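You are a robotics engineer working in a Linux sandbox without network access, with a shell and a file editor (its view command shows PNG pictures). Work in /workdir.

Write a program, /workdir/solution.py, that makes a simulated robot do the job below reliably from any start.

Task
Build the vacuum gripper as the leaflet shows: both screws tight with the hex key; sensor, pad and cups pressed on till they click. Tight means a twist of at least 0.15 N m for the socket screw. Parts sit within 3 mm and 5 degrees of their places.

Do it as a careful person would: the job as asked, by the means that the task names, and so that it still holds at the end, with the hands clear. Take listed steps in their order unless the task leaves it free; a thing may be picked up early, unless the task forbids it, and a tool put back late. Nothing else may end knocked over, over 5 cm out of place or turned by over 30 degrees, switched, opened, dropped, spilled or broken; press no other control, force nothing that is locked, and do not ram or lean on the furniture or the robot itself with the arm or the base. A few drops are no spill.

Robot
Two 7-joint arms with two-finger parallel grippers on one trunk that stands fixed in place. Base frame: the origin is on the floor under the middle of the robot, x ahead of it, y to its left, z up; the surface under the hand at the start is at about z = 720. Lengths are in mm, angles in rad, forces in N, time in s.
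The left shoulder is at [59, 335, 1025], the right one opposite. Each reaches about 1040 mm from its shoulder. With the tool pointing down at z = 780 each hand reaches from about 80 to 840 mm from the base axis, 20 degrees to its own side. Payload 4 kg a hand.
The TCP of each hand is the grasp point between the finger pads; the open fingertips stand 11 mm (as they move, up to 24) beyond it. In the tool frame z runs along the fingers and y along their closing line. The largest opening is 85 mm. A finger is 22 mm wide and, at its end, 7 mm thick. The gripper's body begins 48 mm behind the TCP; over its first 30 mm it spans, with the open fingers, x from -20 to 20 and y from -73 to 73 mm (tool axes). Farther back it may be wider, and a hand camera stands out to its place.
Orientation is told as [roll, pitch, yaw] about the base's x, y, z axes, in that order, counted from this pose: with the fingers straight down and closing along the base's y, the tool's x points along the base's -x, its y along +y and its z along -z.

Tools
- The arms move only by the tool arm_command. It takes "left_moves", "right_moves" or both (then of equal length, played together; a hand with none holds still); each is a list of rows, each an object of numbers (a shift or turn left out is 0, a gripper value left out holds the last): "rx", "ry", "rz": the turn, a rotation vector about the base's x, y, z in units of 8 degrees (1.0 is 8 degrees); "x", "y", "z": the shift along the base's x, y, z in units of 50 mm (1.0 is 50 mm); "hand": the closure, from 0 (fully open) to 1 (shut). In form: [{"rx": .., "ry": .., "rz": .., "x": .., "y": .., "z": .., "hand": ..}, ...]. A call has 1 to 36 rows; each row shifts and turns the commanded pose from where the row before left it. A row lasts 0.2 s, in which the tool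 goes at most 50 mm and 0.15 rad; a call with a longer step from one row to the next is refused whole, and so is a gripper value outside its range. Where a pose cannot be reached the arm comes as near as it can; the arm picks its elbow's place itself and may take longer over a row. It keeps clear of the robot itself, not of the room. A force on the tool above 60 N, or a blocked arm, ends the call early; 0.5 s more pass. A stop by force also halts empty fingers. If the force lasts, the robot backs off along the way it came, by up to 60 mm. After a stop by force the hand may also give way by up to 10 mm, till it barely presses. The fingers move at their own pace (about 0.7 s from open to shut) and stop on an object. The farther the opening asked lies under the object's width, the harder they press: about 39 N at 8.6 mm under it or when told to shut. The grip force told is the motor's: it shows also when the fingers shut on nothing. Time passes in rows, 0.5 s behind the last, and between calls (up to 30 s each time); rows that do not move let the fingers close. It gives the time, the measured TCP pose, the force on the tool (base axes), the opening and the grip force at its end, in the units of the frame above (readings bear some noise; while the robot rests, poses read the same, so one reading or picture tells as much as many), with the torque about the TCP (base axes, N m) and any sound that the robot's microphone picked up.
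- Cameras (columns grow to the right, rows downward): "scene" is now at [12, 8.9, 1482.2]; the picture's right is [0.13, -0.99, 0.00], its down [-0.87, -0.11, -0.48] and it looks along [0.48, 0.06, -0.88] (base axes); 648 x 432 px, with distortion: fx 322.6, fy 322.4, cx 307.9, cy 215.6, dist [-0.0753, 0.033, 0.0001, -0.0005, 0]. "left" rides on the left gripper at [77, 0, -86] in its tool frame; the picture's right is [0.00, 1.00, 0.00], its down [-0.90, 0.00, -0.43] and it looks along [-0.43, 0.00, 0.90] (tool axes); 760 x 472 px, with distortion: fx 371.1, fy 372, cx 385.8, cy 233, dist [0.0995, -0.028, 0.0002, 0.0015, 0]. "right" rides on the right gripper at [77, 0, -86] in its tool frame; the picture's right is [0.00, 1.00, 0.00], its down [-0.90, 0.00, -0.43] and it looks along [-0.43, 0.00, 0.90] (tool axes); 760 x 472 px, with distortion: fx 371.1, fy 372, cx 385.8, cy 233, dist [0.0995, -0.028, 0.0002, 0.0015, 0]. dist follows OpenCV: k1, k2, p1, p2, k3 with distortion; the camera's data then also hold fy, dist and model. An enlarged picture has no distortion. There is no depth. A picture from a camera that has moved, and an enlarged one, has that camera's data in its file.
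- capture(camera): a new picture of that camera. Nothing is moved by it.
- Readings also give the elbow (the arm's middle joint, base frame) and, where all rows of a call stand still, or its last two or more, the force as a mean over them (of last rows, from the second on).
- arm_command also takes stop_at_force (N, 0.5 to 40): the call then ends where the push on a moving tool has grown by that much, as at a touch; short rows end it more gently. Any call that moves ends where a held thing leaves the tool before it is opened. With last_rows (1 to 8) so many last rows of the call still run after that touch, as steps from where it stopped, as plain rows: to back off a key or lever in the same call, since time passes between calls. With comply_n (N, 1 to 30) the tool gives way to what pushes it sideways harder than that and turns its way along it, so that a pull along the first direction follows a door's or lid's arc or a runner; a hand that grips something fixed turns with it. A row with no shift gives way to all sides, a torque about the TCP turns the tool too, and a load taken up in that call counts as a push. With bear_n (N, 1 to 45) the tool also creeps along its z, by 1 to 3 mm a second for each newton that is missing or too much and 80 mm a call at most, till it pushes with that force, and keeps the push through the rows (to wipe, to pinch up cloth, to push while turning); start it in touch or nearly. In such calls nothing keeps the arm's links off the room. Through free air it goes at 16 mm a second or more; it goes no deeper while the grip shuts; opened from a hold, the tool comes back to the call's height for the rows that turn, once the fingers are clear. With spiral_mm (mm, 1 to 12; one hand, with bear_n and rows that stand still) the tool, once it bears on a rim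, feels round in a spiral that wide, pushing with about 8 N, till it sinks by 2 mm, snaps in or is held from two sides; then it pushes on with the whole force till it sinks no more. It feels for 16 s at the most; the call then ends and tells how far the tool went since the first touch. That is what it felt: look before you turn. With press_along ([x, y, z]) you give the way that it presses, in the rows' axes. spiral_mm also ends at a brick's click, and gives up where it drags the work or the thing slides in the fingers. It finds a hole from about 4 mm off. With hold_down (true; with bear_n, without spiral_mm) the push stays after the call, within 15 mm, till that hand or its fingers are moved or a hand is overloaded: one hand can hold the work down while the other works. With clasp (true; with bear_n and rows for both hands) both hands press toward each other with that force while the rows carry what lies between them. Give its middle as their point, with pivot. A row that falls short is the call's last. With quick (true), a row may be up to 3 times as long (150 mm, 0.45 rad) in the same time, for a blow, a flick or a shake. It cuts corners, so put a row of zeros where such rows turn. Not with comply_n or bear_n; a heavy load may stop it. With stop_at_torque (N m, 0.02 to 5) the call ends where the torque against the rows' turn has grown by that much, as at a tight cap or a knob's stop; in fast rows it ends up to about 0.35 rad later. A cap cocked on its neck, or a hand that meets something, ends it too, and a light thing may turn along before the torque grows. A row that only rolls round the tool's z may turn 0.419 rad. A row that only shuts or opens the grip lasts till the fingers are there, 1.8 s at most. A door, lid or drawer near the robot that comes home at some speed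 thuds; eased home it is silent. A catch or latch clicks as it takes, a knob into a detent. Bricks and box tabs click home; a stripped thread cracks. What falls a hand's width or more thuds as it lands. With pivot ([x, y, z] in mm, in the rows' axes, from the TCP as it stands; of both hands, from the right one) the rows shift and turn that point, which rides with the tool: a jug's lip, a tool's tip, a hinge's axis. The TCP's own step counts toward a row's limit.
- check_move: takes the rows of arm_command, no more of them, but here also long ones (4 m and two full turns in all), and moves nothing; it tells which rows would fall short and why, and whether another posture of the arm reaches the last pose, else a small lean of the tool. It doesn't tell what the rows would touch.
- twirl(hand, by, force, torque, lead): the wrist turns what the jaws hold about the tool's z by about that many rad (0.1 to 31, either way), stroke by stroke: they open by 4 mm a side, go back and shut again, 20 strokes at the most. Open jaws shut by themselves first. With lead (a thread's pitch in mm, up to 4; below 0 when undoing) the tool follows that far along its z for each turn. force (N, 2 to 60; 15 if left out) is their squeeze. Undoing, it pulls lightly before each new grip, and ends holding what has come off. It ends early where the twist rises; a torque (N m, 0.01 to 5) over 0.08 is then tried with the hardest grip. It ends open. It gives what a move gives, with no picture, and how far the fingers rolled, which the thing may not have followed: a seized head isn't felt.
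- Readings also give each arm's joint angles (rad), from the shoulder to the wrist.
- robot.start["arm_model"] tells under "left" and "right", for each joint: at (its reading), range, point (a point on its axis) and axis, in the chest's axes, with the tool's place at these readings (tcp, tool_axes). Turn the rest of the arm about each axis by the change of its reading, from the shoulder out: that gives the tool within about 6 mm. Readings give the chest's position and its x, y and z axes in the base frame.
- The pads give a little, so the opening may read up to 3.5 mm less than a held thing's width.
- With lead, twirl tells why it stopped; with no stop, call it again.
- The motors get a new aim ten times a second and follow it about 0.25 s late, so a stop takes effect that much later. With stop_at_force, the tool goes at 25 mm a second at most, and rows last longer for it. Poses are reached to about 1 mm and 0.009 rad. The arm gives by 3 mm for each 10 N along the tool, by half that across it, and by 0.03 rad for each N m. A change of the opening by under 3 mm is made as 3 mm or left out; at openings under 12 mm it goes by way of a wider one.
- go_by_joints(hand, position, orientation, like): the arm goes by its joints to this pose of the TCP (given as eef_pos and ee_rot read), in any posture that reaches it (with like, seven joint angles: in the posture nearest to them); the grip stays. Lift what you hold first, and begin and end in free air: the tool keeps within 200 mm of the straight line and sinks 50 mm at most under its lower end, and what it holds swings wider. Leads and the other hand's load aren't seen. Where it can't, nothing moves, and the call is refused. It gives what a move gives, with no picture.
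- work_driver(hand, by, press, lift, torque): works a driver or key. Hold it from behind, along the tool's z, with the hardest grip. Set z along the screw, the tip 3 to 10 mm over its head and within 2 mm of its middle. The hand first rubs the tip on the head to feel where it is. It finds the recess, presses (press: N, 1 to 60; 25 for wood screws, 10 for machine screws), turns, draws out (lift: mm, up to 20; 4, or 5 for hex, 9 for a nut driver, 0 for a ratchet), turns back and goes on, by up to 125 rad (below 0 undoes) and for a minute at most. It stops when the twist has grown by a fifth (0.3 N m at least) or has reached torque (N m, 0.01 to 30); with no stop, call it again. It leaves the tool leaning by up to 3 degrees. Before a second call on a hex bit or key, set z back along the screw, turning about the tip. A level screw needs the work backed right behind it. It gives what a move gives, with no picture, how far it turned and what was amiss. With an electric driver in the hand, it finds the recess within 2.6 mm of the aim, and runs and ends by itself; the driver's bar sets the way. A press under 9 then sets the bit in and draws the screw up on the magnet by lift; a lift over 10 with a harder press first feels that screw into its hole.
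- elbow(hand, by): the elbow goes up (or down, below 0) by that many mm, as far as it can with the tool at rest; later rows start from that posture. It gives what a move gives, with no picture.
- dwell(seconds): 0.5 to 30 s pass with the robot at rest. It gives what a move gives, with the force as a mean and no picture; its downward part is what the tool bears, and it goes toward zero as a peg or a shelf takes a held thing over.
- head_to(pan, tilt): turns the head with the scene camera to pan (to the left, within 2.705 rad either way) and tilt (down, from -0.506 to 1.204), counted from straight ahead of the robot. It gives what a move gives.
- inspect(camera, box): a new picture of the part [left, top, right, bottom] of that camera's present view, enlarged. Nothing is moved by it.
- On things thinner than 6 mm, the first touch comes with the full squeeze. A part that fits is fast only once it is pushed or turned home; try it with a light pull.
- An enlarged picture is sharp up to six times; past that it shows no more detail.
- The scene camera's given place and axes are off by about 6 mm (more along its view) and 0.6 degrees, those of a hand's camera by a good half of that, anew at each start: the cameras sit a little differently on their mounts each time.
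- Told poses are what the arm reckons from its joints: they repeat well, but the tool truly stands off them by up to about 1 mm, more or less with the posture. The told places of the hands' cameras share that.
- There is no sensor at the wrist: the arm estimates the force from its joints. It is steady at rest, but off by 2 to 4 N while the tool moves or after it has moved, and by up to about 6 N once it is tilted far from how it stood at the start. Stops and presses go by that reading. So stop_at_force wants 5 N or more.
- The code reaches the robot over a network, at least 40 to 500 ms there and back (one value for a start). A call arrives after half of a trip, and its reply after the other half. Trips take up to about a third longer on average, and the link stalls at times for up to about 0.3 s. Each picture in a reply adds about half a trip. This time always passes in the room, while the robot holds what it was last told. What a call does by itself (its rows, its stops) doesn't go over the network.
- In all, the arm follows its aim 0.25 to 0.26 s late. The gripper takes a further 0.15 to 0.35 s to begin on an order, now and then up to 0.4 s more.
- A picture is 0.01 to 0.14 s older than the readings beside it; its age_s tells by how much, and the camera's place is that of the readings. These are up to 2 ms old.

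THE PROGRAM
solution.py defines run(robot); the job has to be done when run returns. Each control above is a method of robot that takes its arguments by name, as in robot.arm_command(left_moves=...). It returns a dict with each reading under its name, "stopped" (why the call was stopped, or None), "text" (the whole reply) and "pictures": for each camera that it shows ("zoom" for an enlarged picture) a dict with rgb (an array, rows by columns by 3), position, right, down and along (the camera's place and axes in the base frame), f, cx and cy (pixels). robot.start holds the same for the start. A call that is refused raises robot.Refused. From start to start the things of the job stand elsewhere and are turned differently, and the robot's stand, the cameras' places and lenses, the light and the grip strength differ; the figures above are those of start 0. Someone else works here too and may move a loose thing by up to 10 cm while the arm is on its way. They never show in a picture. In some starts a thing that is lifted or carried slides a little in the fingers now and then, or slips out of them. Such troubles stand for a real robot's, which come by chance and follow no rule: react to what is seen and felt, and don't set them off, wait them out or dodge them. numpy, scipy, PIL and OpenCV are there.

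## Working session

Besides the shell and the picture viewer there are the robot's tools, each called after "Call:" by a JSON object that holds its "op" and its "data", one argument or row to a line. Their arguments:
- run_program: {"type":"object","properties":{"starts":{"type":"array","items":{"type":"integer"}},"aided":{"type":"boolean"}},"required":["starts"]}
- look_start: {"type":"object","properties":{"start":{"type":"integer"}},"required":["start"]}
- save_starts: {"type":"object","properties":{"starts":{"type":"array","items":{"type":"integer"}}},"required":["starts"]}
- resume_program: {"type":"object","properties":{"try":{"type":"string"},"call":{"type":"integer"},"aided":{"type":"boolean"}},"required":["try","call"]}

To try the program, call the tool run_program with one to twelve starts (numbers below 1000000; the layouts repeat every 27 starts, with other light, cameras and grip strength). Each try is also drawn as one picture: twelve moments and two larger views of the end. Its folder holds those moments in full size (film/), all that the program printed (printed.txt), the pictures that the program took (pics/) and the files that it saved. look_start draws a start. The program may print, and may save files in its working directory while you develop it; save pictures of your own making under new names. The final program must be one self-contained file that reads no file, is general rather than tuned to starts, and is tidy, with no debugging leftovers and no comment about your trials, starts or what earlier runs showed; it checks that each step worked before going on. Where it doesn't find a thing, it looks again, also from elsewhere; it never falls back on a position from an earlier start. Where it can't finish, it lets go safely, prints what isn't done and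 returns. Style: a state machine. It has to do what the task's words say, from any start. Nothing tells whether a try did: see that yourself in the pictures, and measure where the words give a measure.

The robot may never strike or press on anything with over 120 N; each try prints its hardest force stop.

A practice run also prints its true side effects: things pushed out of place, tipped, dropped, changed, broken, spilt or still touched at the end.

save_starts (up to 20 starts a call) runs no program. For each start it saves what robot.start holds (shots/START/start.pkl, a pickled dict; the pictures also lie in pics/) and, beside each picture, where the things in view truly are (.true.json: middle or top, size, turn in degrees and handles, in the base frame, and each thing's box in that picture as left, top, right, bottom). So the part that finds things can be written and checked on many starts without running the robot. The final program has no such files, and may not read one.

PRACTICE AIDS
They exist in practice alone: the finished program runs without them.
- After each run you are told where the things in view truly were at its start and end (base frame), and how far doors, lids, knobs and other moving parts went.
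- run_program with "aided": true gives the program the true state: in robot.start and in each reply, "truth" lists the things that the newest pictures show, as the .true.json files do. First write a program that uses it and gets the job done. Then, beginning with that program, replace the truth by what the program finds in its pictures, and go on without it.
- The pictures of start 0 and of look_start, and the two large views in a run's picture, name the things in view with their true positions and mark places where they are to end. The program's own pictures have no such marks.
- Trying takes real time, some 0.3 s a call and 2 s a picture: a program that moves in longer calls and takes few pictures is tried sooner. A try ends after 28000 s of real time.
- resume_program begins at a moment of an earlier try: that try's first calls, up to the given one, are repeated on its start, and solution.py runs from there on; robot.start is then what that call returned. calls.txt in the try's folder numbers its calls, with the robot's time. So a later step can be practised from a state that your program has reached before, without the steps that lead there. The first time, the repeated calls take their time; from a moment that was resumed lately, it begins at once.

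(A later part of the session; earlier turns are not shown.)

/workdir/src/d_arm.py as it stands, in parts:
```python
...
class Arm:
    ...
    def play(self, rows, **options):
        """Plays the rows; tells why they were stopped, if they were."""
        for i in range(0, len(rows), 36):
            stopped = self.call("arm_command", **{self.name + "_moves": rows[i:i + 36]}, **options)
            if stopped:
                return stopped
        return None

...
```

Call:
{"op": "run_program", "data": {
  "starts": [0,2,3,4,5,6,7,8,9,10,11,12],
  "aided": true
}}

```text
start 0: the program ran to its end; ended at 2099 s after 1028 calls; force stops 0; side effects: none; picture: runs/016_start0/film.png
truly, at the start (base frame, mm): flange gasket middle [588.0, -221.0, 736.0], turned -91.0 degrees; gripper plate middle [477.0, -8.0, 741.0], turned 65.0 degrees; stem spring middle [499.0, 257.0, 728.0], turned 112.0 degrees; guide collar middle [550.0, 173.0, 731.0], turned 105.0 degrees; stem spring middle [665.0, 169.0, 734.0], turned 101.0 degrees; guide collar middle [702.0, -39.0, 729.0], turned -108.0 degrees; stem spring middle [480.0, 126.0, 728.0], turned -118.0 degrees; guide collar middle [767.0, 6.0, 725.0], turned -18.0 degrees; stem spring middle [750.0, -45.0, 728.0], turned -100.0 degrees; guide collar middle [596.0, 125.0, 731.0], turned 41.0 degrees; lifting pad middle [666.0, 230.0, 739.0], turned -60.0 degrees; cell sensor middle [568.0, 305.0, 728.0], turned 64.0 degrees; socket screw middle [667.0, -264.0, 731.0], turned 57.0 degrees; socket screw middle [579.0, -389.0, 725.0], turned 104.0 degrees; suction cup middle [761.0, -107.0, 729.0], turned 57.0 degrees; suction cup middle [679.0, 324.0, 729.0], turned 121.0 degrees
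truly, at the end (base frame, mm): gripper plate middle [645.0, -32.0, 790.0], turned -90.0 degrees; stem spring middle [499.0, 257.0, 728.0], turned 112.0 degrees; guide collar middle [550.0, 173.0, 731.0], turned 105.0 degrees; stem spring middle [665.0, 169.0, 734.0], turned 101.0 degrees; guide collar middle [376.0, 130.0, 725.0], turned -143.0 degrees; stem spring middle [480.0, 126.0, 728.0], turned -118.0 degrees; guide collar middle [767.0, 6.0, 725.0], turned -18.0 degrees; stem spring middle [750.0, -45.0, 728.0], turned -100.0 degrees; guide collar middle [596.0, 125.0, 731.0], turned 41.0 degrees; lifting pad middle [666.0, 230.0, 739.0], turned -60.0 degrees; cell sensor middle [568.0, 305.0, 728.0], turned 64.0 degrees; suction cup middle [761.0, -107.0, 729.0], turned 57.0 degrees; suction cup middle [679.0, 324.0, 729.0], turned 121.0 degrees; suction cup middle [658.0, 377.0, 729.0], turned 136.0 degrees; suction cup middle [554.0, -15.0, 729.0], turned -88.0 degrees; t-handle hex key middle [626.0, -529.0, 772.0], turned 173.0 degrees
[331 560s] lay_down: the fingers have closed further on the part
[380 649s] pick: the fingers have closed further on the part
[488 1038s] tighten: the key leans in the fingers
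[515 1119s] return_key: the key does not go into its place
[517 1123s] return_key: the fingers have closed further on the part
[673 1376s] return_key: the key does not go into its place
[674 1378s] recover: the key cannot be put there as it lies in the fingers
[700 1462s] return_key: the key does not go into its place
[727 1549s] return_key: the key does not go into its place
[753 1634s] return_key: the key does not go into its place
[754 1635s] recover: the key cannot be put there as it lies in the fingers
[780 1720s] return_key: the key does not go into its place
[1027 2094s] no key is found
[1028 2098s] Not done: sensor at (0, -53), pad, spring at (50, 50), spring at (50, -50), spring at (-50, 50), spring at (-50, -50), collar at (50, 50), collar at (50, -50), collar at (-50, 50), collar at (-50, -50), cup at (50, 50), cup at (50, -50), cup at (-50, 50), cup at (-50, -50), tightening the screw at (-21, 0)
calls 1028 sim 2098 real 2674 cpu 168 MB 205

start 2: the program ran to its end; ended at 2076 s after 1170 calls; force stops 0; side effects: none; picture: runs/016_start2/film.png
truly, at the start (base frame, mm): flange gasket middle [559.0, -189.0, 734.0], turned -90.0 degrees; gripper plate middle [605.0, -50.0, 748.0], turned 178.0 degrees; stem spring middle [714.0, 94.0, 728.0], turned 28.0 degrees; guide collar middle [398.0, 85.0, 725.0], turned -151.0 degrees; stem spring middle [464.0, 208.0, 728.0], turned 105.0 degrees; guide collar middle [661.0, -219.0, 731.0], turned 33.0 degrees; stem spring middle [829.0, 244.0, 728.0], turned 96.0 degrees; guide collar middle [698.0, 197.0, 731.0], turned 16.0 degrees; stem spring middle [442.0, -11.0, 728.0], turned 108.0 degrees; guide collar middle [466.0, 105.0, 725.0], turned -18.0 degrees; lifting pad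 middle [699.0, 421.0, 733.0], turned -137.0 degrees; cell sensor middle [674.0, 52.0, 728.0], turned 172.0 degrees; socket screw middle [660.0, -336.0, 725.0], turned 1.0 degrees; socket screw middle [652.0, -139.0, 731.0], turned 37.0 degrees; suction cup middle [514.0, 170.0, 735.0], turned -98.0 degrees; suction cup middle [505.0, 57.0, 729.0], turned 64.0 degrees
truly, at the end (base frame, mm): flange gasket middle [595.0, 20.0, 767.0], turned -90.0 degrees; gripper plate middle [595.0, 18.0, 790.0], turned -90.0 degrees; stem spring middle [644.0, 70.0, 785.0], turned 43.0 degrees; guide collar middle [545.0, -31.0, 798.0], turned -156.0 degrees; stem spring middle [545.0, 69.0, 785.0], turned 77.0 degrees; guide collar middle [645.0, -31.0, 798.0], turned -18.0 degrees; stem spring middle [545.0, -31.0, 785.0], turned 93.0 degrees; guide collar middle [645.0, 70.0, 798.0], turned -29.0 degrees; stem spring middle [646.0, -31.0, 785.0], turned 90.0 degrees; guide collar middle [545.0, 69.0, 798.0], turned -36.0 degrees; lifting pad middle [595.0, 20.0, 803.0], turned 179.0 degrees; cell sensor middle [595.0, -33.0, 782.0], turned -73.0 degrees; socket screw middle [616.0, 20.0, 770.0], turned 44.0 degrees; socket screw middle [574.0, 20.0, 770.0], turned 166.0 degrees; suction cup middle [545.0, 69.0, 813.0], turned -94.0 degrees; suction cup middle [645.0, -30.0, 813.0], turned 56.0 degrees
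[263 447s] insert: the fingers have closed further on the part
[858 1650s] insert: the cup is no longer in the fingers
[1026 1874s] insert: the fingers have closed further on the part
[1103 1989s] check: the cup at (-50, -50) does not sit right
[1170 2076s] The gripper is built.
calls 1170 sim 2076 real 2935 cpu 176 MB 210

start 3: the program ran to its end; ended at 2271 s after 1031 calls; force stops 0; side effects: none; picture: runs/016_start3/film.png
truly, at the start (base frame, mm): flange gasket middle [525.0, -280.0, 736.0], turned -90.0 degrees; gripper plate middle [625.0, -223.0, 750.0], turned 32.0 degrees; stem spring middle [582.0, 91.0, 734.0], turned -19.0 degrees; guide collar middle [712.0, 44.0, 728.0], turned -92.0 degrees; stem spring middle [568.0, 279.0, 728.0], turned -35.0 degrees; guide collar middle [641.0, 30.0, 729.0], turned -177.0 degrees; stem spring middle [506.0, -20.0, 728.0], turned -177.0 degrees; guide collar middle [493.0, -133.0, 725.0], turned -109.0 degrees; stem spring middle [549.0, 126.0, 734.0], turned 153.0 degrees; guide collar middle [587.0, 157.0, 731.0], turned -162.0 degrees; lifting pad middle [723.0, 210.0, 737.0], turned -88.0 degrees; cell sensor middle [484.0, 18.0, 728.0], turned -176.0 degrees; socket screw middle [654.0, -512.0, 725.0], turned -10.0 degrees; socket screw middle [489.0, -370.0, 725.0], turned 172.0 degrees; suction cup middle [373.0, 52.0, 729.0], turned -155.0 degrees; suction cup middle [529.0, 83.0, 735.0], turned 46.0 degrees
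truly, at the end (base frame, mm): flange gasket middle [595.0, -80.0, 767.0], turned -90.0 degrees; gripper plate middle [595.0, -82.0, 790.0], turned -90.0 degrees; stem spring middle [645.0, -30.0, 785.0], turned -24.0 degrees; guide collar middle [545.0, -30.0, 798.0], turned -84.0 degrees; stem spring middle [545.0, -131.0, 785.0], turned -72.0 degrees; guide collar middle [645.0, -30.0, 798.0], turned -91.0 degrees; stem spring middle [645.0, -130.0, 785.0], turned -164.0 degrees; guide collar middle [646.0, -130.0, 798.0], turned -151.0 degrees; stem spring middle [545.0, -30.0, 785.0], turned 147.0 degrees; guide collar middle [545.0, -130.0, 798.0], turned 167.0 degrees; lifting pad middle [595.0, -80.0, 803.0], turned 154.0 degrees; cell sensor middle [595.0, -133.0, 782.0], turned 110.0 degrees; socket screw middle [574.0, -80.0, 770.0], turned -129.0 degrees; suction cup middle [545.0, -30.0, 813.0], turned -170.0 degrees; suction cup middle [645.0, -130.0, 813.0], turned -11.0 degrees; suction cup middle [645.0, -30.0, 813.0], turned -116.0 degrees
[468 1352s] tighten: the screw at (-21, 0) does not get tight
[965 2177s] pick: the fingers have closed further on the part
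[1031 2271s] The gripper is built.
calls 1031 sim 2271 real 3117 cpu 176 MB 195

start 4: the program ran to its end; ended at 914 s after 574 calls; force stops 0; side effects: none; picture: runs/016_start4/film.png
truly, at the start (base frame, mm): flange gasket middle [523.0, -237.0, 736.0], turned -91.0 degrees; gripper plate middle [648.0, -232.0, 755.0], turned -93.0 degrees; stem spring middle [663.0, 162.0, 734.0], turned 97.0 degrees; guide collar middle [655.0, 9.0, 728.0], turned 89.0 degrees; stem spring middle [507.0, 41.0, 728.0], turned -97.0 degrees; guide collar middle [708.0, 32.0, 725.0], turned -91.0 degrees; stem spring middle [550.0, -57.0, 736.0], turned -124.0 degrees; guide collar middle [506.0, -88.0, 725.0], turned -61.0 degrees; stem spring middle [425.0, 27.0, 728.0], turned -61.0 degrees; guide collar middle [442.0, 68.0, 725.0], turned -62.0 degrees; lifting pad middle [704.0, 309.0, 737.0], turned 149.0 degrees; cell sensor middle [595.0, 339.0, 728.0], turned -150.0 degrees; socket screw middle [449.0, -320.0, 725.0], turned 172.0 degrees; socket screw middle [628.0, -356.0, 725.0], turned 144.0 degrees; suction cup middle [377.0, 74.0, 729.0], turned 13.0 degrees; suction cup middle [477.0, -14.0, 729.0], turned -84.0 degrees
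truly, at the end (base frame, mm): flange gasket middle [595.0, -30.0, 767.0], turned -90.0 degrees; gripper plate middle [595.0, -32.0, 790.0], turned -90.0 degrees; stem spring middle [663.0, 162.0, 734.0], turned 97.0 degrees; guide collar middle [384.0, 189.0, 725.0], turned 178.0 degrees; stem spring middle [507.0, 41.0, 728.0], turned -97.0 degrees; guide collar middle [708.0, 32.0, 725.0], turned -91.0 degrees; stem spring middle [550.0, -57.0, 736.0], turned -124.0 degrees; guide collar middle [506.0, -88.0, 725.0], turned -61.0 degrees; stem spring middle [425.0, 27.0, 728.0], turned -61.0 degrees; guide collar middle [442.0, 68.0, 725.0], turned -62.0 degrees; lifting pad middle [704.0, 309.0, 737.0], turned 149.0 degrees; cell sensor middle [595.0, 339.0, 728.0], turned -150.0 degrees; socket screw middle [574.0, -30.0, 777.0], turned 112.0 degrees; socket screw middle [616.0, -30.0, 777.0], turned 135.0 degrees; suction cup middle [377.0, 74.0, 729.0], turned 13.0 degrees; suction cup middle [477.0, -14.0, 729.0], turned -84.0 degrees
[342 522s] pick: the screw is not where it was
[478 785s] tighten: the key leans in the fingers
[483 790s] return_key: the fingers have closed further on the part
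[514 832s] return_key: the fingers have closed further on the part
[531 851s] choose: no grip is found for the key
[537 860s] choose: no grip is found for the key
[543 869s] choose: no grip is found for the key
[549 876s] choose: no grip is found for the key
[555 885s] choose: no grip is found for the key
[561 892s] choose: no grip is found for the key
[567 901s] choose: no grip is found for the key
[573 909s] choose: no grip is found for the key
[574 914s] Not done: sensor at (0, -53), pad, spring at (50, 50), spring at (50, -50), spring at (-50, 50), spring at (-50, -50), collar at (50, 50), collar at (50, -50), collar at (-50, 50), collar at (-50, -50), cup at (50, 50), cup at (50, -50), cup at (-50, 50), cup at (-50, -50), tightening the screw at (21, 0), tightening the screw at (-21, 0)
calls 574 sim 914 real 1449 cpu 164 MB 266

start 5: the program ran to its end; ended at 2009 s after 941 calls; force stops 0; side effects: none; picture: runs/016_start5/film.png
truly, at the start (base frame, mm): flange gasket middle [517.0, -126.0, 736.0], turned -92.0 degrees; gripper plate middle [645.0, -43.0, 752.0], turned -121.0 degrees; stem spring middle [533.0, 145.0, 728.0], turned 9.0 degrees; guide collar middle [448.0, -7.0, 725.0], turned -122.0 degrees; stem spring middle [476.0, 416.0, 728.0], turned -63.0 degrees; guide collar middle [668.0, 411.0, 725.0], turned -109.0 degrees; stem spring middle [669.0, 458.0, 728.0], turned 146.0 degrees; guide collar middle [325.0, 183.0, 725.0], turned 147.0 degrees; stem spring middle [631.0, 301.0, 734.0], turned 81.0 degrees; guide collar middle [627.0, 463.0, 725.0], turned 112.0 degrees; lifting pad middle [546.0, 253.0, 739.0], turned 96.0 degrees; cell sensor middle [752.0, 309.0, 728.0], turned 123.0 degrees; socket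 screw middle [666.0, -290.0, 725.0], turned 138.0 degrees; socket screw middle [430.0, -146.0, 725.0], turned -57.0 degrees; suction cup middle [460.0, 312.0, 729.0], turned -101.0 degrees; suction cup middle [654.0, 158.0, 729.0], turned -169.0 degrees
truly, at the end (base frame, mm): flange gasket middle [595.0, 69.0, 767.0], turned -90.0 degrees; gripper plate middle [595.0, 68.0, 790.0], turned -90.0 degrees; stem spring middle [644.0, 120.0, 785.0], turned 45.0 degrees; guide collar middle [645.0, 119.0, 798.0], turned -98.0 degrees; stem spring middle [545.0, 119.0, 785.0], turned -100.0 degrees; guide collar middle [545.0, 119.0, 798.0], turned -130.0 degrees; stem spring middle [545.0, 20.0, 785.0], turned 95.0 degrees; guide collar middle [646.0, 20.0, 798.0], turned 101.0 degrees; stem spring middle [646.0, 19.0, 785.0], turned 92.0 degrees; guide collar middle [545.0, 19.0, 798.0], turned 69.0 degrees; lifting pad middle [595.0, 69.0, 803.0], turned 67.0 degrees; cell sensor middle [595.0, 16.0, 782.0], turned 63.0 degrees; suction cup middle [545.0, 19.0, 813.0], turned -109.0 degrees; suction cup middle [645.0, 120.0, 813.0], turned -113.0 degrees; suction cup middle [645.0, 20.0, 813.0], turned 169.0 degrees; suction cup middle [545.0, 119.0, 813.0], turned -4.0 degrees
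[477 1289s] pick: the pad is not where it was
[486 1301s] pick: the pad is not where it was
[495 1312s] pick: the pad is not where it was
[504 1324s] pick: the pad is not where it was
[513 1336s] pick: the pad is not where it was
[875 1904s] insert: there is no free way
[941 2009s] The gripper is built.
calls 941 sim 2009 real 2844 cpu 135 MB 190

start 6: the program ran to its end; ended at 2246 s after 1039 calls; force stops 0; side effects: none; picture: runs/016_start6/film.png
truly, at the start (base frame, mm): flange gasket middle [575.0, -330.0, 736.0], turned -90.0 degrees; gripper plate middle [690.0, -332.0, 755.0], turned -90.0 degrees; stem spring middle [810.0, 137.0, 728.0], turned -147.0 degrees; guide collar middle [525.0, -138.0, 725.0], turned 142.0 degrees; stem spring middle [472.0, 54.0, 728.0], turned 18.0 degrees; guide collar middle [601.0, -128.0, 733.0], turned 85.0 degrees; stem spring middle [702.0, 138.0, 734.0], turned 140.0 degrees; guide collar middle [399.0, 61.0, 725.0], turned 35.0 degrees; stem spring middle [696.0, 87.0, 734.0], turned -86.0 degrees; guide collar middle [463.0, -97.0, 725.0], turned -139.0 degrees; lifting pad middle [630.0, -15.0, 739.0], turned 24.0 degrees; cell sensor middle [585.0, -213.0, 728.0], turned 42.0 degrees; socket screw middle [679.0, -250.0, 725.0], turned -26.0 degrees; socket screw middle [505.0, -224.0, 725.0], turned 117.0 degrees; suction cup middle [732.0, -147.0, 729.0], turned -32.0 degrees; suction cup middle [435.0, 112.0, 729.0], turned -45.0 degrees
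truly, at the end (base frame, mm): flange gasket middle [645.0, -130.0, 767.0], turned -91.0 degrees; gripper plate middle [645.0, -132.0, 790.0], turned -91.0 degrees; stem spring middle [595.0, -180.0, 785.0], turned -172.0 degrees; guide collar middle [696.0, -81.0, 798.0], turned 131.0 degrees; stem spring middle [596.0, -80.0, 785.0], turned 31.0 degrees; guide collar middle [595.0, -180.0, 798.0], turned 52.0 degrees; stem spring middle [695.0, -181.0, 785.0], turned 84.0 degrees; guide collar middle [596.0, -79.0, 798.0], turned 20.0 degrees; stem spring middle [696.0, -81.0, 785.0], turned -109.0 degrees; guide collar middle [694.0, -181.0, 798.0], turned -134.0 degrees; lifting pad middle [645.0, -130.0, 803.0], turned 16.0 degrees; cell sensor middle [645.0, -183.0, 782.0], turned -105.0 degrees; socket screw middle [624.0, -130.0, 770.0], turned 129.0 degrees; socket screw middle [666.0, -130.0, 770.0], turned 146.0 degrees; suction cup middle [695.0, -181.0, 813.0], turned -20.0 degrees; suction cup middle [595.0, -180.0, 813.0], turned -88.0 degrees
[354 648s] pick: something is in the way of the fingers at the screw
[424 1054s] tighten: the screw at (21, 0) does not get tight
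[524 1478s] return_key: the key does not go into its place
[579 1590s] check: the sensor at (0, -53) does not sit right
[1039 2246s] The gripper is built.
calls 1039 sim 2246 real 3226 cpu 154 MB 205

start 7: the program ran to its end; ended at 1789 s after 922 calls; force stops 0; side effects: none; picture: runs/016_start7/film.png
truly, at the start (base frame, mm): flange gasket middle [544.0, -239.0, 736.0], turned -93.0 degrees; gripper plate middle [679.0, -345.0, 745.0], turned 119.0 degrees; stem spring middle [394.0, -106.0, 728.0], turned 137.0 degrees; guide collar middle [687.0, -78.0, 725.0], turned 150.0 degrees; stem spring middle [511.0, -14.0, 728.0], turned 162.0 degrees; guide collar middle [487.0, -150.0, 725.0], turned 30.0 degrees; stem spring middle [682.0, 0.0, 728.0], turned -78.0 degrees; guide collar middle [548.0, -51.0, 733.0], turned 94.0 degrees; stem spring middle [539.0, 134.0, 734.0], turned 122.0 degrees; guide collar middle [647.0, 215.0, 731.0], turned 35.0 degrees; lifting pad middle [799.0, 280.0, 733.0], turned -150.0 degrees; cell sensor middle [428.0, 34.0, 728.0], turned 125.0 degrees; socket screw middle [631.0, -127.0, 725.0], turned 14.0 degrees; socket screw middle [574.0, -108.0, 725.0], turned 81.0 degrees; suction cup middle [474.0, -46.0, 729.0], turned -1.0 degrees; suction cup middle [504.0, 27.0, 729.0], turned 149.0 degrees
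truly, at the end (base frame, mm): flange gasket middle [595.0, -30.0, 767.0], turned -90.0 degrees; gripper plate middle [595.0, -32.0, 790.0], turned -90.0 degrees; stem spring middle [545.0, -81.0, 785.0], turned 160.0 degrees; stem spring middle [645.0, -80.0, 785.0], turned 179.0 degrees; guide collar middle [645.0, -81.0, 798.0], turned -51.0 degrees; stem spring middle [645.0, 19.0, 785.0], turned -96.0 degrees; guide collar middle [545.0, -80.0, 798.0], turned 58.0 degrees; stem spring middle [545.0, 20.0, 785.0], turned 103.0 degrees; guide collar middle [545.0, 20.0, 798.0], turned 12.0 degrees; lifting pad middle [595.0, -30.0, 803.0], turned 179.0 degrees; cell sensor middle [595.0, -83.0, 782.0], turned -97.0 degrees; socket screw middle [574.0, -30.0, 770.0], turned -46.0 degrees; socket screw middle [616.0, -30.0, 770.0], turned -178.0 degrees; suction cup middle [645.0, -81.0, 813.0], turned -66.0 degrees; suction cup middle [546.0, 20.0, 813.0], turned 142.0 degrees; suction cup middle [646.0, 19.0, 813.0], turned 76.0 degrees
[767 1591s] pick: the fingers have closed further on the part
[791 1621s] check: the cup at (50, -50) does not sit right
[922 1788s] The gripper is built.
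calls 922 sim 1788 real 2585 cpu 131 MB 184

start 8: the program ran to its end; ended at 702 s after 424 calls; force stops 0; side effects: none; picture: runs/016_start8/film.png
truly, at the start (base frame, mm): flange gasket middle [525.0, -230.0, 736.0], turned -90.0 degrees; gripper plate middle [616.0, -146.0, 746.0], turned -169.0 degrees; stem spring middle [452.0, 225.0, 728.0], turned -57.0 degrees; guide collar middle [707.0, 23.0, 725.0], turned 120.0 degrees; stem spring middle [524.0, 338.0, 728.0], turned -52.0 degrees; guide collar middle [359.0, 71.0, 725.0], turned -31.0 degrees; stem spring middle [513.0, -81.0, 728.0], turned 0.0 degrees; guide collar middle [670.0, 254.0, 731.0], turned 108.0 degrees; stem spring middle [406.0, -160.0, 728.0], turned 64.0 degrees; guide collar middle [431.0, -41.0, 725.0], turned 177.0 degrees; lifting pad middle [496.0, -19.0, 733.0], turned 76.0 degrees; cell sensor middle [498.0, 56.0, 728.0], turned 71.0 degrees; socket screw middle [662.0, -303.0, 729.0], turned -55.0 degrees; socket screw middle [512.0, -299.0, 729.0], turned -135.0 degrees; suction cup middle [664.0, 103.0, 735.0], turned 103.0 degrees; suction cup middle [526.0, 120.0, 735.0], turned 161.0 degrees
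truly, at the end (base frame, mm): flange gasket middle [595.0, -30.0, 767.0], turned -90.0 degrees; gripper plate middle [594.0, -32.0, 790.0], turned -90.0 degrees; stem spring middle [452.0, 225.0, 728.0], turned -57.0 degrees; guide collar middle [707.0, 23.0, 725.0], turned 120.0 degrees; stem spring middle [524.0, 338.0, 728.0], turned -52.0 degrees; guide collar middle [359.0, 71.0, 725.0], turned -31.0 degrees; stem spring middle [513.0, -81.0, 728.0], turned 0.0 degrees; guide collar middle [670.0, 254.0, 731.0], turned 108.0 degrees; stem spring middle [406.0, -160.0, 728.0], turned 64.0 degrees; guide collar middle [431.0, -41.0, 725.0], turned 177.0 degrees; lifting pad middle [496.0, -19.0, 733.0], turned 76.0 degrees; cell sensor middle [498.0, 56.0, 728.0], turned 71.0 degrees; socket screw middle [616.0, -30.0, 777.0], turned -45.0 degrees; socket screw middle [574.0, -30.0, 777.0], turned -133.0 degrees; suction cup middle [664.0, 103.0, 735.0], turned 103.0 degrees; suction cup middle [526.0, 120.0, 735.0], turned 161.0 degrees
[352 572s] tighten: the fingers have closed further on the part
[369 592s] choose: no grip is found for the key
[375 605s] choose: no grip is found for the key
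[381 617s] choose: no grip is found for the key
[387 628s] choose: no grip is found for the key
[393 640s] choose: no grip is found for the key
[399 651s] choose: no grip is found for the key
[405 662s] choose: no grip is found for the key
[411 673s] choose: no grip is found for the key
[417 685s] choose: no grip is found for the key
[423 696s] choose: no grip is found for the key
[424 702s] Not done: sensor at (0, -53), pad, spring at (50, 50), spring at (50, -50), spring at (-50, 50), spring at (-50, -50), collar at (50, 50), collar at (50, -50), collar at (-50, 50), collar at (-50, -50), cup at (50, 50), cup at (50, -50), cup at (-50, 50), cup at (-50, -50), tightening the screw at (21, 0), tightening the screw at (-21, 0)
calls 424 sim 702 real 1187 cpu 131 MB 207

start 9: the program ran to its end; ended at 3303 s after 1385 calls; force stops 0; side effects: none; picture: runs/016_start9/film.png
truly, at the start (base frame, mm): flange gasket middle [572.0, -228.0, 736.0], turned -95.0 degrees; gripper plate middle [700.0, -145.0, 748.0], turned 179.0 degrees; stem spring middle [694.0, 18.0, 736.0], turned 105.0 degrees; guide collar middle [565.0, -19.0, 725.0], turned -7.0 degrees; stem spring middle [535.0, 32.0, 728.0], turned 128.0 degrees; guide collar middle [558.0, -127.0, 725.0], turned 83.0 degrees; stem spring middle [450.0, 325.0, 728.0], turned 89.0 degrees; guide collar middle [746.0, 86.0, 731.0], turned 112.0 degrees; stem spring middle [706.0, 181.0, 734.0], turned 29.0 degrees; guide collar middle [642.0, 185.0, 731.0], turned 141.0 degrees; lifting pad middle [641.0, 360.0, 733.0], turned -65.0 degrees; cell sensor middle [637.0, 121.0, 734.0], turned -21.0 degrees; socket screw middle [608.0, -191.0, 731.0], turned -109.0 degrees; socket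 screw middle [567.0, -379.0, 725.0], turned -109.0 degrees; suction cup middle [596.0, -66.0, 737.0], turned -103.0 degrees; suction cup middle [810.0, 252.0, 729.0], turned -80.0 degrees
truly, at the end (base frame, mm): flange gasket middle [645.0, -30.0, 767.0], turned -90.0 degrees; gripper plate middle [645.0, -31.0, 790.0], turned -89.0 degrees; stem spring middle [595.0, 20.0, 785.0], turned 121.0 degrees; guide collar middle [696.0, -79.0, 798.0], turned 13.0 degrees; stem spring middle [696.0, -78.0, 785.0], turned 88.0 degrees; guide collar middle [594.0, 20.0, 798.0], turned 101.0 degrees; stem spring middle [595.0, -80.0, 785.0], turned 118.0 degrees; guide collar middle [694.0, 21.0, 798.0], turned 79.0 degrees; stem spring middle [694.0, 21.0, 785.0], turned 22.0 degrees; guide collar middle [596.0, -81.0, 798.0], turned 101.0 degrees; lifting pad middle [645.0, -30.0, 803.0], turned -110.0 degrees; cell sensor middle [646.0, -83.0, 782.0], turned 78.0 degrees; socket screw middle [666.0, -30.0, 770.0], turned -9.0 degrees; suction cup middle [696.0, -79.0, 813.0], turned -106.0 degrees; suction cup middle [596.0, -80.0, 813.0], turned -113.0 degrees; suction cup middle [694.0, 21.0, 813.0], turned -4.0 degrees
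[453 869s] tighten: the screw at (21, 0) does not get tight
[505 1041s] tighten: the screw at (21, 0) does not get tight
[553 1185s] tighten: the screw at (21, 0) does not get tight
[601 1358s] tighten: the screw at (21, 0) does not get tight
[602 1359s] recover: the key cannot be put there as it lies in the fingers
[651 1556s] tighten: the screw at (21, 0) does not get tight
[703 1716s] tighten: the screw at (21, 0) does not get tight
[797 2365s] tighten: the screw at (-21, 0) does not get tight
[1052 2873s] pick: the fingers did not get the spring
[1277 3159s] pick: the fingers have closed further on the part
[1385 3303s] The gripper is built.
calls 1385 sim 3303 real 4844 cpu 196 MB 187

start 10: the program ran to its end; ended at 2706 s after 1314 calls; force stops 0; side effects: vg cup0 is still touched; picture: runs/016_start10/film.png
truly, at the start (base frame, mm): flange gasket middle [525.0, -180.0, 736.0], turned -90.0 degrees; gripper plate middle [646.0, -265.0, 746.0], turned -86.0 degrees; stem spring middle [734.0, 298.0, 728.0], turned -80.0 degrees; guide collar middle [549.0, 282.0, 731.0], turned 15.0 degrees; stem spring middle [823.0, 211.0, 728.0], turned 39.0 degrees; guide collar middle [697.0, 109.0, 725.0], turned 118.0 degrees; stem spring middle [521.0, -57.0, 728.0], turned 11.0 degrees; guide collar middle [497.0, 0.0, 725.0], turned 166.0 degrees; stem spring middle [583.0, -135.0, 734.0], turned -65.0 degrees; guide collar middle [489.0, 81.0, 725.0], turned -7.0 degrees; lifting pad middle [659.0, 430.0, 733.0], turned 1.0 degrees; cell sensor middle [693.0, 42.0, 728.0], turned 69.0 degrees; socket screw middle [587.0, -32.0, 733.0], turned 135.0 degrees; socket screw middle [497.0, -244.0, 731.0], turned -129.0 degrees; suction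 cup middle [433.0, 251.0, 729.0], turned -10.0 degrees; suction cup middle [505.0, 28.0, 729.0], turned 62.0 degrees
truly, at the end (base frame, mm): flange gasket middle [595.0, 20.0, 767.0], turned -90.0 degrees; gripper plate middle [596.0, 19.0, 790.0], turned -90.0 degrees; stem spring middle [546.0, 70.0, 785.0], turned -106.0 degrees; guide collar middle [546.0, -30.0, 798.0], turned -2.0 degrees; stem spring middle [545.0, -30.0, 785.0], turned -50.0 degrees; guide collar middle [646.0, 70.0, 798.0], turned 45.0 degrees; stem spring middle [645.0, 70.0, 785.0], turned 7.0 degrees; guide collar middle [645.0, -30.0, 798.0], turned 96.0 degrees; stem spring middle [645.0, -30.0, 785.0], turned -49.0 degrees; guide collar middle [546.0, 71.0, 798.0], turned -20.0 degrees; lifting pad middle [596.0, 20.0, 803.0], turned -43.0 degrees; cell sensor middle [596.0, -33.0, 782.0], turned -53.0 degrees; socket screw middle [574.0, 20.0, 770.0], turned 160.0 degrees; suction cup middle [412.0, 272.0, 773.0], turned -55.0 degrees; suction cup middle [413.0, -103.0, 729.0], turned 172.0 degrees; suction cup middle [646.0, -30.0, 813.0], turned -171.0 degrees
[300 470s] insert: there is no free way
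[419 824s] tighten: the screw at (21, 0) does not get tight
[496 1296s] tighten: the screw at (-21, 0) does not get tight
[552 1446s] tighten: the screw at (-21, 0) does not get tight
[959 2209s] insert: the cup is no longer in the fingers
[1082 2398s] insert: the fingers have closed further on the part
[1125 2454s] insert: the cup is no longer in the fingers
[1175 2520s] check: the cup at (-50, 50) does not sit right
[1210 2568s] pick: the fingers have closed further on the part
[1273 2658s] pick: the fingers did not get the cup
[1286 2675s] pick: the fingers have closed further on the part
[1309 2704s] lay_down: there is no free way
[1311 2705s] recover: there is no free way
[1312 2705s] recover: there is no free way
[1313 2705s] recover: there is no free way
[1314 2705s] recover: there is no free way
[1314 2705s] finish: there is no free way
[1314 2705s] finish: there is no free way
[1314 2705s] finish: there is no free way
[1314 2705s] Not done: cup at (-50, 50), cup at (-50, -50)
calls 1314 sim 2705 real 3729 cpu 172 MB 194

start 11: the program ran to its end; ended at 1772 s after 965 calls; force stops 0; side effects: none; picture: runs/016_start11/film.png
truly, at the start (base frame, mm): flange gasket middle [630.0, -275.0, 736.0], turned -104.0 degrees; gripper plate middle [515.0, -88.0, 745.0], turned -54.0 degrees; stem spring middle [825.0, 275.0, 728.0], turned 86.0 degrees; guide collar middle [443.0, 253.0, 725.0], turned 5.0 degrees; stem spring middle [712.0, 176.0, 734.0], turned 13.0 degrees; guide collar middle [733.0, -37.0, 725.0], turned -113.0 degrees; stem spring middle [782.0, -4.0, 728.0], turned 9.0 degrees; guide collar middle [719.0, 307.0, 725.0], turned -148.0 degrees; stem spring middle [476.0, 37.0, 728.0], turned 88.0 degrees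; guide collar middle [495.0, 79.0, 725.0], turned 64.0 degrees; lifting pad middle [640.0, 112.0, 739.0], turned 5.0 degrees; cell sensor middle [743.0, -142.0, 728.0], turned -137.0 degrees; socket screw middle [720.0, -263.0, 736.0], turned 89.0 degrees; socket screw middle [710.0, -430.0, 725.0], turned -1.0 degrees; suction cup middle [404.0, 65.0, 729.0], turned -112.0 degrees; suction cup middle [634.0, 24.0, 729.0], turned -102.0 degrees
truly, at the end (base frame, mm): flange gasket middle [645.0, -80.0, 767.0], turned -90.0 degrees; gripper plate middle [645.0, -81.0, 790.0], turned -89.0 degrees; stem spring middle [569.0, -137.0, 728.0], turned -128.0 degrees; guide collar middle [595.0, -30.0, 798.0], turned -15.0 degrees; stem spring middle [594.0, -31.0, 785.0], turned -16.0 degrees; guide collar middle [695.0, -28.0, 798.0], turned -92.0 degrees; stem spring middle [694.0, -29.0, 785.0], turned 12.0 degrees; guide collar middle [596.0, -130.0, 782.0], turned 178.0 degrees; stem spring middle [696.0, -128.0, 785.0], turned 77.0 degrees; guide collar middle [696.0, -129.0, 798.0], turned 54.0 degrees; lifting pad middle [645.0, -79.0, 803.0], turned -1.0 degrees; cell sensor middle [646.0, -132.0, 782.0], turned 75.0 degrees; socket screw middle [624.0, -80.0, 770.0], turned 110.0 degrees; suction cup middle [594.0, -30.0, 813.0], turned -134.0 degrees; suction cup middle [694.0, -29.0, 813.0], turned -104.0 degrees; suction cup middle [596.0, -130.0, 813.0], turned 171.0 degrees
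[626 1329s] insert: the fingers have closed further on the part
[650 1363s] choose: no grip is found for the spring
[659 1378s] choose: no grip is found for the spring
[965 1772s] The gripper is built.
calls 965 sim 1772 real 2582 cpu 131 MB 185

start 12: the program ran to its end; ended at 1076 s after 700 calls; force stops 0; side effects: none; picture: runs/016_start12/film.png
truly, at the start (base frame, mm): flange gasket middle [528.0, -283.0, 736.0], turned -100.0 degrees; gripper plate middle [654.0, -280.0, 755.0], turned -92.0 degrees; stem spring middle [632.0, 84.0, 734.0], turned -68.0 degrees; guide collar middle [648.0, 178.0, 731.0], turned 100.0 degrees; stem spring middle [589.0, 275.0, 728.0], turned 81.0 degrees; guide collar middle [636.0, 125.0, 731.0], turned -171.0 degrees; stem spring middle [448.0, 267.0, 728.0], turned -42.0 degrees; guide collar middle [556.0, 120.0, 731.0], turned 84.0 degrees; stem spring middle [541.0, -180.0, 728.0], turned -41.0 degrees; guide collar middle [475.0, 212.0, 725.0], turned -20.0 degrees; lifting pad middle [476.0, -78.0, 733.0], turned -110.0 degrees; cell sensor middle [427.0, 131.0, 728.0], turned 36.0 degrees; socket screw middle [464.0, -170.0, 725.0], turned 166.0 degrees; socket screw middle [611.0, -412.0, 725.0], turned -21.0 degrees; suction cup middle [582.0, -187.0, 729.0], turned -100.0 degrees; suction cup middle [444.0, 61.0, 729.0], turned 62.0 degrees
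truly, at the end (base frame, mm): flange gasket middle [595.0, -80.0, 767.0], turned -90.0 degrees; gripper plate middle [596.0, -82.0, 790.0], turned -90.0 degrees; stem spring middle [632.0, 84.0, 734.0], turned -68.0 degrees; guide collar middle [648.0, 178.0, 731.0], turned 100.0 degrees; stem spring middle [589.0, 275.0, 728.0], turned 81.0 degrees; guide collar middle [636.0, 125.0, 731.0], turned -171.0 degrees; stem spring middle [448.0, 267.0, 728.0], turned -42.0 degrees; guide collar middle [556.0, 120.0, 731.0], turned 84.0 degrees; stem spring middle [541.0, -180.0, 728.0], turned -41.0 degrees; guide collar middle [475.0, 212.0, 725.0], turned -20.0 degrees; lifting pad middle [476.0, -78.0, 733.0], turned -110.0 degrees; cell sensor middle [427.0, 131.0, 728.0], turned 36.0 degrees; socket screw middle [619.0, -81.0, 779.0], turned 161.0 degrees; socket screw middle [325.0, 60.0, 725.0], turned 89.0 degrees; suction cup middle [582.0, -187.0, 729.0], turned -100.0 degrees; suction cup middle [444.0, 61.0, 729.0], turned 62.0 degrees
[329 547s] check: the screw at (21, 0) does not sit right
[372 611s] choose: no grip is found for the screw
[378 634s] choose: no grip is found for the screw
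[428 721s] insert: the screw does not go into its place
[470 778s] insert: the screw does not go into its place
[506 824s] insert: the screw does not go into its place
[544 872s] insert: the screw does not go into its place
[583 921s] insert: the screw does not go into its place
[620 967s] insert: the screw does not go into its place
[656 1014s] insert: the screw does not go into its place
[693 1062s] insert: the screw does not go into its place
[700 1076s] Not done: screw at (21, 0), screw at (-21, 0), sensor at (0, -53), pad, spring at (50, 50), spring at (50, -50), spring at (-50, 50), spring at (-50, -50), collar at (50, 50), collar at (50, -50), collar at (-50, 50), collar at (-50, -50), cup at (50, 50), cup at (50, -50), cup at (-50, 50), cup at (-50, -50), tightening the screw at (21, 0), tightening the screw at (-21, 0)
calls 700 sim 1076 real 1784 cpu 194 MB 181
```

```bash
cd /workdir
for k in 2 3 5 6 7 9 10 11; do echo "== $k"; grep -E "measure_key|  tip |work_driver \{|drive R" runs/016_start$k/log.txt | sed -E 's/ +/ /g; s/^ ?([0-9]+) [0-9.]+ /\1 /; s/\. work_driver \{[^}]*\} turned://; s/measure_key R -> None//; s/ F \[.*//; s/stopped: //; s/ y[-0-9]+>/>/; s/the bit has //' | sed -E 's/^[0-9]+ (tip|<| <)/\1/; s/^[0-9]+  ([0-9]+\.[0-9])[0-9]* \[.*/\1/' | paste -sd' ' | sed 's/ tip/\n tip/g' | cut -c1-210; done
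```

```text
== 2
tip 0.00  <0.9 0.4 94.1 t179@-117>  388 drive R [616.4 17.9 791.8] 10.7 14.0 402  13.806|the twist has grown [616. 19.3 873.5]
 tip 0.00  <1.2 0.3 94.1 t179@-145>  407 drive R [574.4 17.9 791.8] 11.9 13.8 8.3 425  3.927|the twist has grown [574.5 19. 872.2]
 tip 0.00  <0.0 0.2 93.8 t180@-86> 
== 3
tip 0.00  <0.4 -0.3 94.5 t180@82>  413 drive R [615. -80.9 792.3] 12.2 13.1 6.8 426  0.0|found no recess [614.3 -79.5 879.8]
 tip 0.00  <0.0 -0.2 94.3 t180@59>  432 drive R [615. -80.9 792.3] 435  4.573|the twist has grown [615.1 -79.9 873.8]
 tip 0.00  <-0.5 -0.0 94.0 t180@42>  441 drive R [573. -81.2 792.3] 7.8 451  0.0|found no recess [573.1 -84.1 884.1]
 tip 0.00  <-0.7 -0.0 94.0 t179@20>  457 drive R [573. -81.2 792.3] 12.4 467  0.0|found no recess [573.2 -82.7 882. ]
 tip 0.00  <-0.6 -0.0 94.0 t179@21> 
 tip 0.00  <-0.1 -0.1 94.4 t180@141>  505 drive R [573.6 -80.6 792.6] 12.4 513  2.182|the twist has grown [572.8 -80.6 874.2]
 tip 0.00  <-0.1 -0.1 94.4 t180@169> 
== 5
tip 0.00  <-0.5 0.2 94.7 t180@33>  369 drive R [615.6 69. 791.7] 8.0 12.6 12.9 385  2.827|the twist has grown [615.3 69.7 873.1]
 tip 0.00  <-1.4 0.3 94.5 t179@9>  390 drive R [573.6 68.9 791.8] 11.7 8.5 13.6 406  4.922|the twist has grown [573.1 69.6 871.7]
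 tip 0.00  <-3.3 0.2 93.9 t179@8> 
== 6
tip 0.00  <1.0 0.3 94.4 t179@176>  395 drive R [ 665.1 -131.5 792.5] 6.4 405  0.0|found no recess [ 664.3 -132.5 888.3]
 tip 0.00  <2.9 0.3 97.7 t179@173>  410 drive R [ 665.1 -131.5 792.5] 11.7 14.0 423  0.0|found no recess [ 668.2 -131. 882.6]
 tip 0.00  <2.2 0.4 97.4 t179@172> 
 tip 0.00  <1.2 0.2 93.8 t179@161>  461 drive R [ 666. -131.7 792.4] 467  1.134|the twist has grown [ 666.8 -132.8 873.5]
 tip 0.00  <1.4 -0.2 93.8 t179@154>  472 drive R [ 624. -131. 792.4] 478  3.508|found no recess [ 625. -130.2 885. ]
 tip 0.00  <1.5 0.3 97.7 t179@159>  483 drive R [ 624. -131. 792.4] 11.7 13.8 496  4.189|the twist has grown [ 624.2 -130.6 878. ]
 tip 0.00  <8.3 0.2 101.4 t176@170> 
 tip 0.00  <8.2 0.3 101.2 t176@172> 
== 7
tip 0.00  <1.0 0.3 94.7 t179@-163>  395 drive R [616.2 -30.5 791.8] 11.7 13.6 8.3 410  4.573|the twist has grown [615.7 -31. 873.4]
 tip 0.00  <0.7 0.2 94.7 t179@-170>  416 drive R [574.2 -30.2 791.7] 12.1 14.0 429  12.915|the twist has grown [573.6 -30.5 872.9]
 tip 0.00  <-0.6 0.1 94.3 t180@-119> 
== 9
tip 0.00  <-0.8 -0.1 94.6 t180@63>  439 drive R [665.2 -31. 792.5] 443  0.0|slid off the head [665.8 -32.9 883. ]
 tip 0.00  <-1.2 0.0 94.5 t180@30>  449 drive R [665.2 -31. 792.5] 452  0.0|found no recess [664.6 -29.8 871.3]
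 tip 0.00  <-1.0 0.1 94.7 t180@26> 
 tip 0.00  <-0.6 -0.2 94.0 t180@116>  490 drive R [667.1 -31.2 792.5] 496  6.51|it turns freely and follows no thread [667.4 -27. 875.7]
 tip 0.00  <-0.7 0.2 93.9 t180@113>  501 drive R [667.1 -31.2 792.5] 504  0.0|found no recess [670.5 -33. 870.1]
 tip 0.00  <-0.7 0.5 94.0 t180@115> 
 tip 0.00  <-0.9 0.3 93.5 t180@0>  539 drive R [665.7 -31.3 792.6] 544  1.588|found no recess [668.7 -39. 875. ]
 tip 0.00  <-1.2 0.5 93.4 t180@30>  549 drive R [665.7 -31.3 792.6] 552  6.51|it turns freely and follows no thread [666.7 -35.3 876.3]
 tip 0.00  <-1.0 0.4 93.5 t180@22> 
 tip 0.00  <-0.5 0.1 94.6 t179@20>  587 drive R [666.3 -29.7 792.6] 592  7.383|it turns freely and follows no thread [669.3 -31.5 876.6]
 tip 0.00  <-0.8 0.3 94.5 t179@24>  597 drive R [666.3 -29.7 792.6] 600  0.0|found no recess [671.5 -32.2 870.6]
 tip 0.00  <-0.7 0.3 94.6 t179@15> 
 tip 0.00  <-0.2 0.3 94.0 t180@81>  635 drive R [666.4 -29.4 792.5] 639  0.0|found no recess [670. -25.4 870.3]
 tip 0.00  <-0.4 0.4 94.0 t180@79>  644 drive R [666.4 -29.4 792.5] 650  0.0|found no recess [670.3 -31. 871.2]
 tip 0.00  <0.1 0.4 94.2 t180@172> 
 tip 0.00  <0.8 0.4 95.2 t179@-161>  685 drive R [666.3 -29.5 792.6] 691  7.383|it turns freely and follows no thread [671.9 -29.9 876.7]
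 tip 0.00  <0.8 0.5 95.1 t179@-172>  696 drive R [666.3 -29.5 792.6] 702  0.0|found no recess [666.6 -29.7 887. ]
 tip 0.00  <1.0 0.4 95.2 t179@164> 
 tip 0.00  <0.7 0.3 94.2 t180@150>  742 drive R [666.3 -29.5 792.6] 0.5 752  0.0|found no recess [671.2 -29.1 885.9]
 tip 0.00  <0.9 0.3 94.3 t180@155>  757 drive R [666.3 -29.5 792.6] 11.4 12.6 8.7 772  5.899|the twist has grown [665.7 -29.8 873.1]
 tip 0.00  <0.1 0.4 93.9 t180@151>  777 drive R [624.3 -30.5 792.3] 4.3 787  0.0|found no recess [625.3 -32.6 883.8]
 tip 0.00  <-0.1 0.4 93.9 t180@106>  792 drive R [624.3 -30.5 792.3] 796  0.0|found no recess [627.1 -30.7 883.7]
 tip 0.00  <0.1 0.4 93.9 t180@150> 
 tip 0.00  <0.1 -0.3 94.7 t180@94>  833 drive R [624.6 -30.3 792.5] 11.9 8.5 847  12.147|the twist has grown [623.7 -30.2 873.6]
 tip 0.00  <-0.2 0.1 94.7 t180@45> 
== 10
tip 0.00  <0.3 0.1 94.2 t180@-123>  403 drive R [615.8 20.7 792.1] 406  0.0|found no recess [617. 23.5 888.1]
 tip 0.00  <0.4 -0.2 94.2 t179@-107>  411 drive R [615.8 20.7 792.1] 1.0 418  0.0|slid off the head [613.8 23.4 883.7]
 tip 0.00  <1.3 -0.6 94.5 t179@-155> 
 tip 0.00  <0.2 -0.1 94.8 t180@-89>  454 drive R [616.7 21.1 792.6] 11.2 2.2 13.6 8.3 474  0.628|the twist has grown [615.6 19.2 873.1]
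 tip 0.00  <-0.4 -0.4 94.5 t179@-65>  480 drive R [574.7 21. 792.5] 486  0.0|found no recess [577.5 19. 885.6]
 tip 0.00  <-0.6 -0.5 94.3 t180@-65>  492 drive R [574.7 21. 792.5] 495  0.0|found no recess [577.5 15.6 885.6]
 tip 0.00  <-0.5 -0.6 94.4 t180@-67> 
 tip 0.00  <-1.6 0.2 94.6 t179@-19>  534 drive R [574.7 21.2 792.1] 539  0.0|found no recess [578. 23.6 885. ]
 tip 0.00  <-2.0 0.0 94.3 t179@-24>  545 drive R [574.7 21.2 792.1] 551  0.0|slid off the head [579.6 23.3 881.4]
 tip 0.00  <-2.0 -0.3 94.4 t179@-19> 
 tip 0.00  <-0.6 -0.0 94.7 t180@-27>  587 drive R [574.7 21. 792.2] 11.2 13.6 8.3 604  4.974|the twist has grown [573.3 19.4 873.5]
 tip 0.00  <-0.5 -0.0 94.7 t179@-65> 
== 11
tip 0.00  <0.5 -0.1 94.4 t180@-143>  391 drive R [665.7 -79.2 792.5] 11.7 13.6 403  12.828|the twist has grown [665.5 -80.2 873.5]
 tip 0.00  <0.5 -0.3 98.1 t180@47>  409 drive R [623.7 -79.9 792.5] 11.2 12.0 8.5 424  6.039|the twist has grown [623.2 -80.3 881.3]
 tip 0.00  <-0.4 -0.3 100.8 t179@5> 
```

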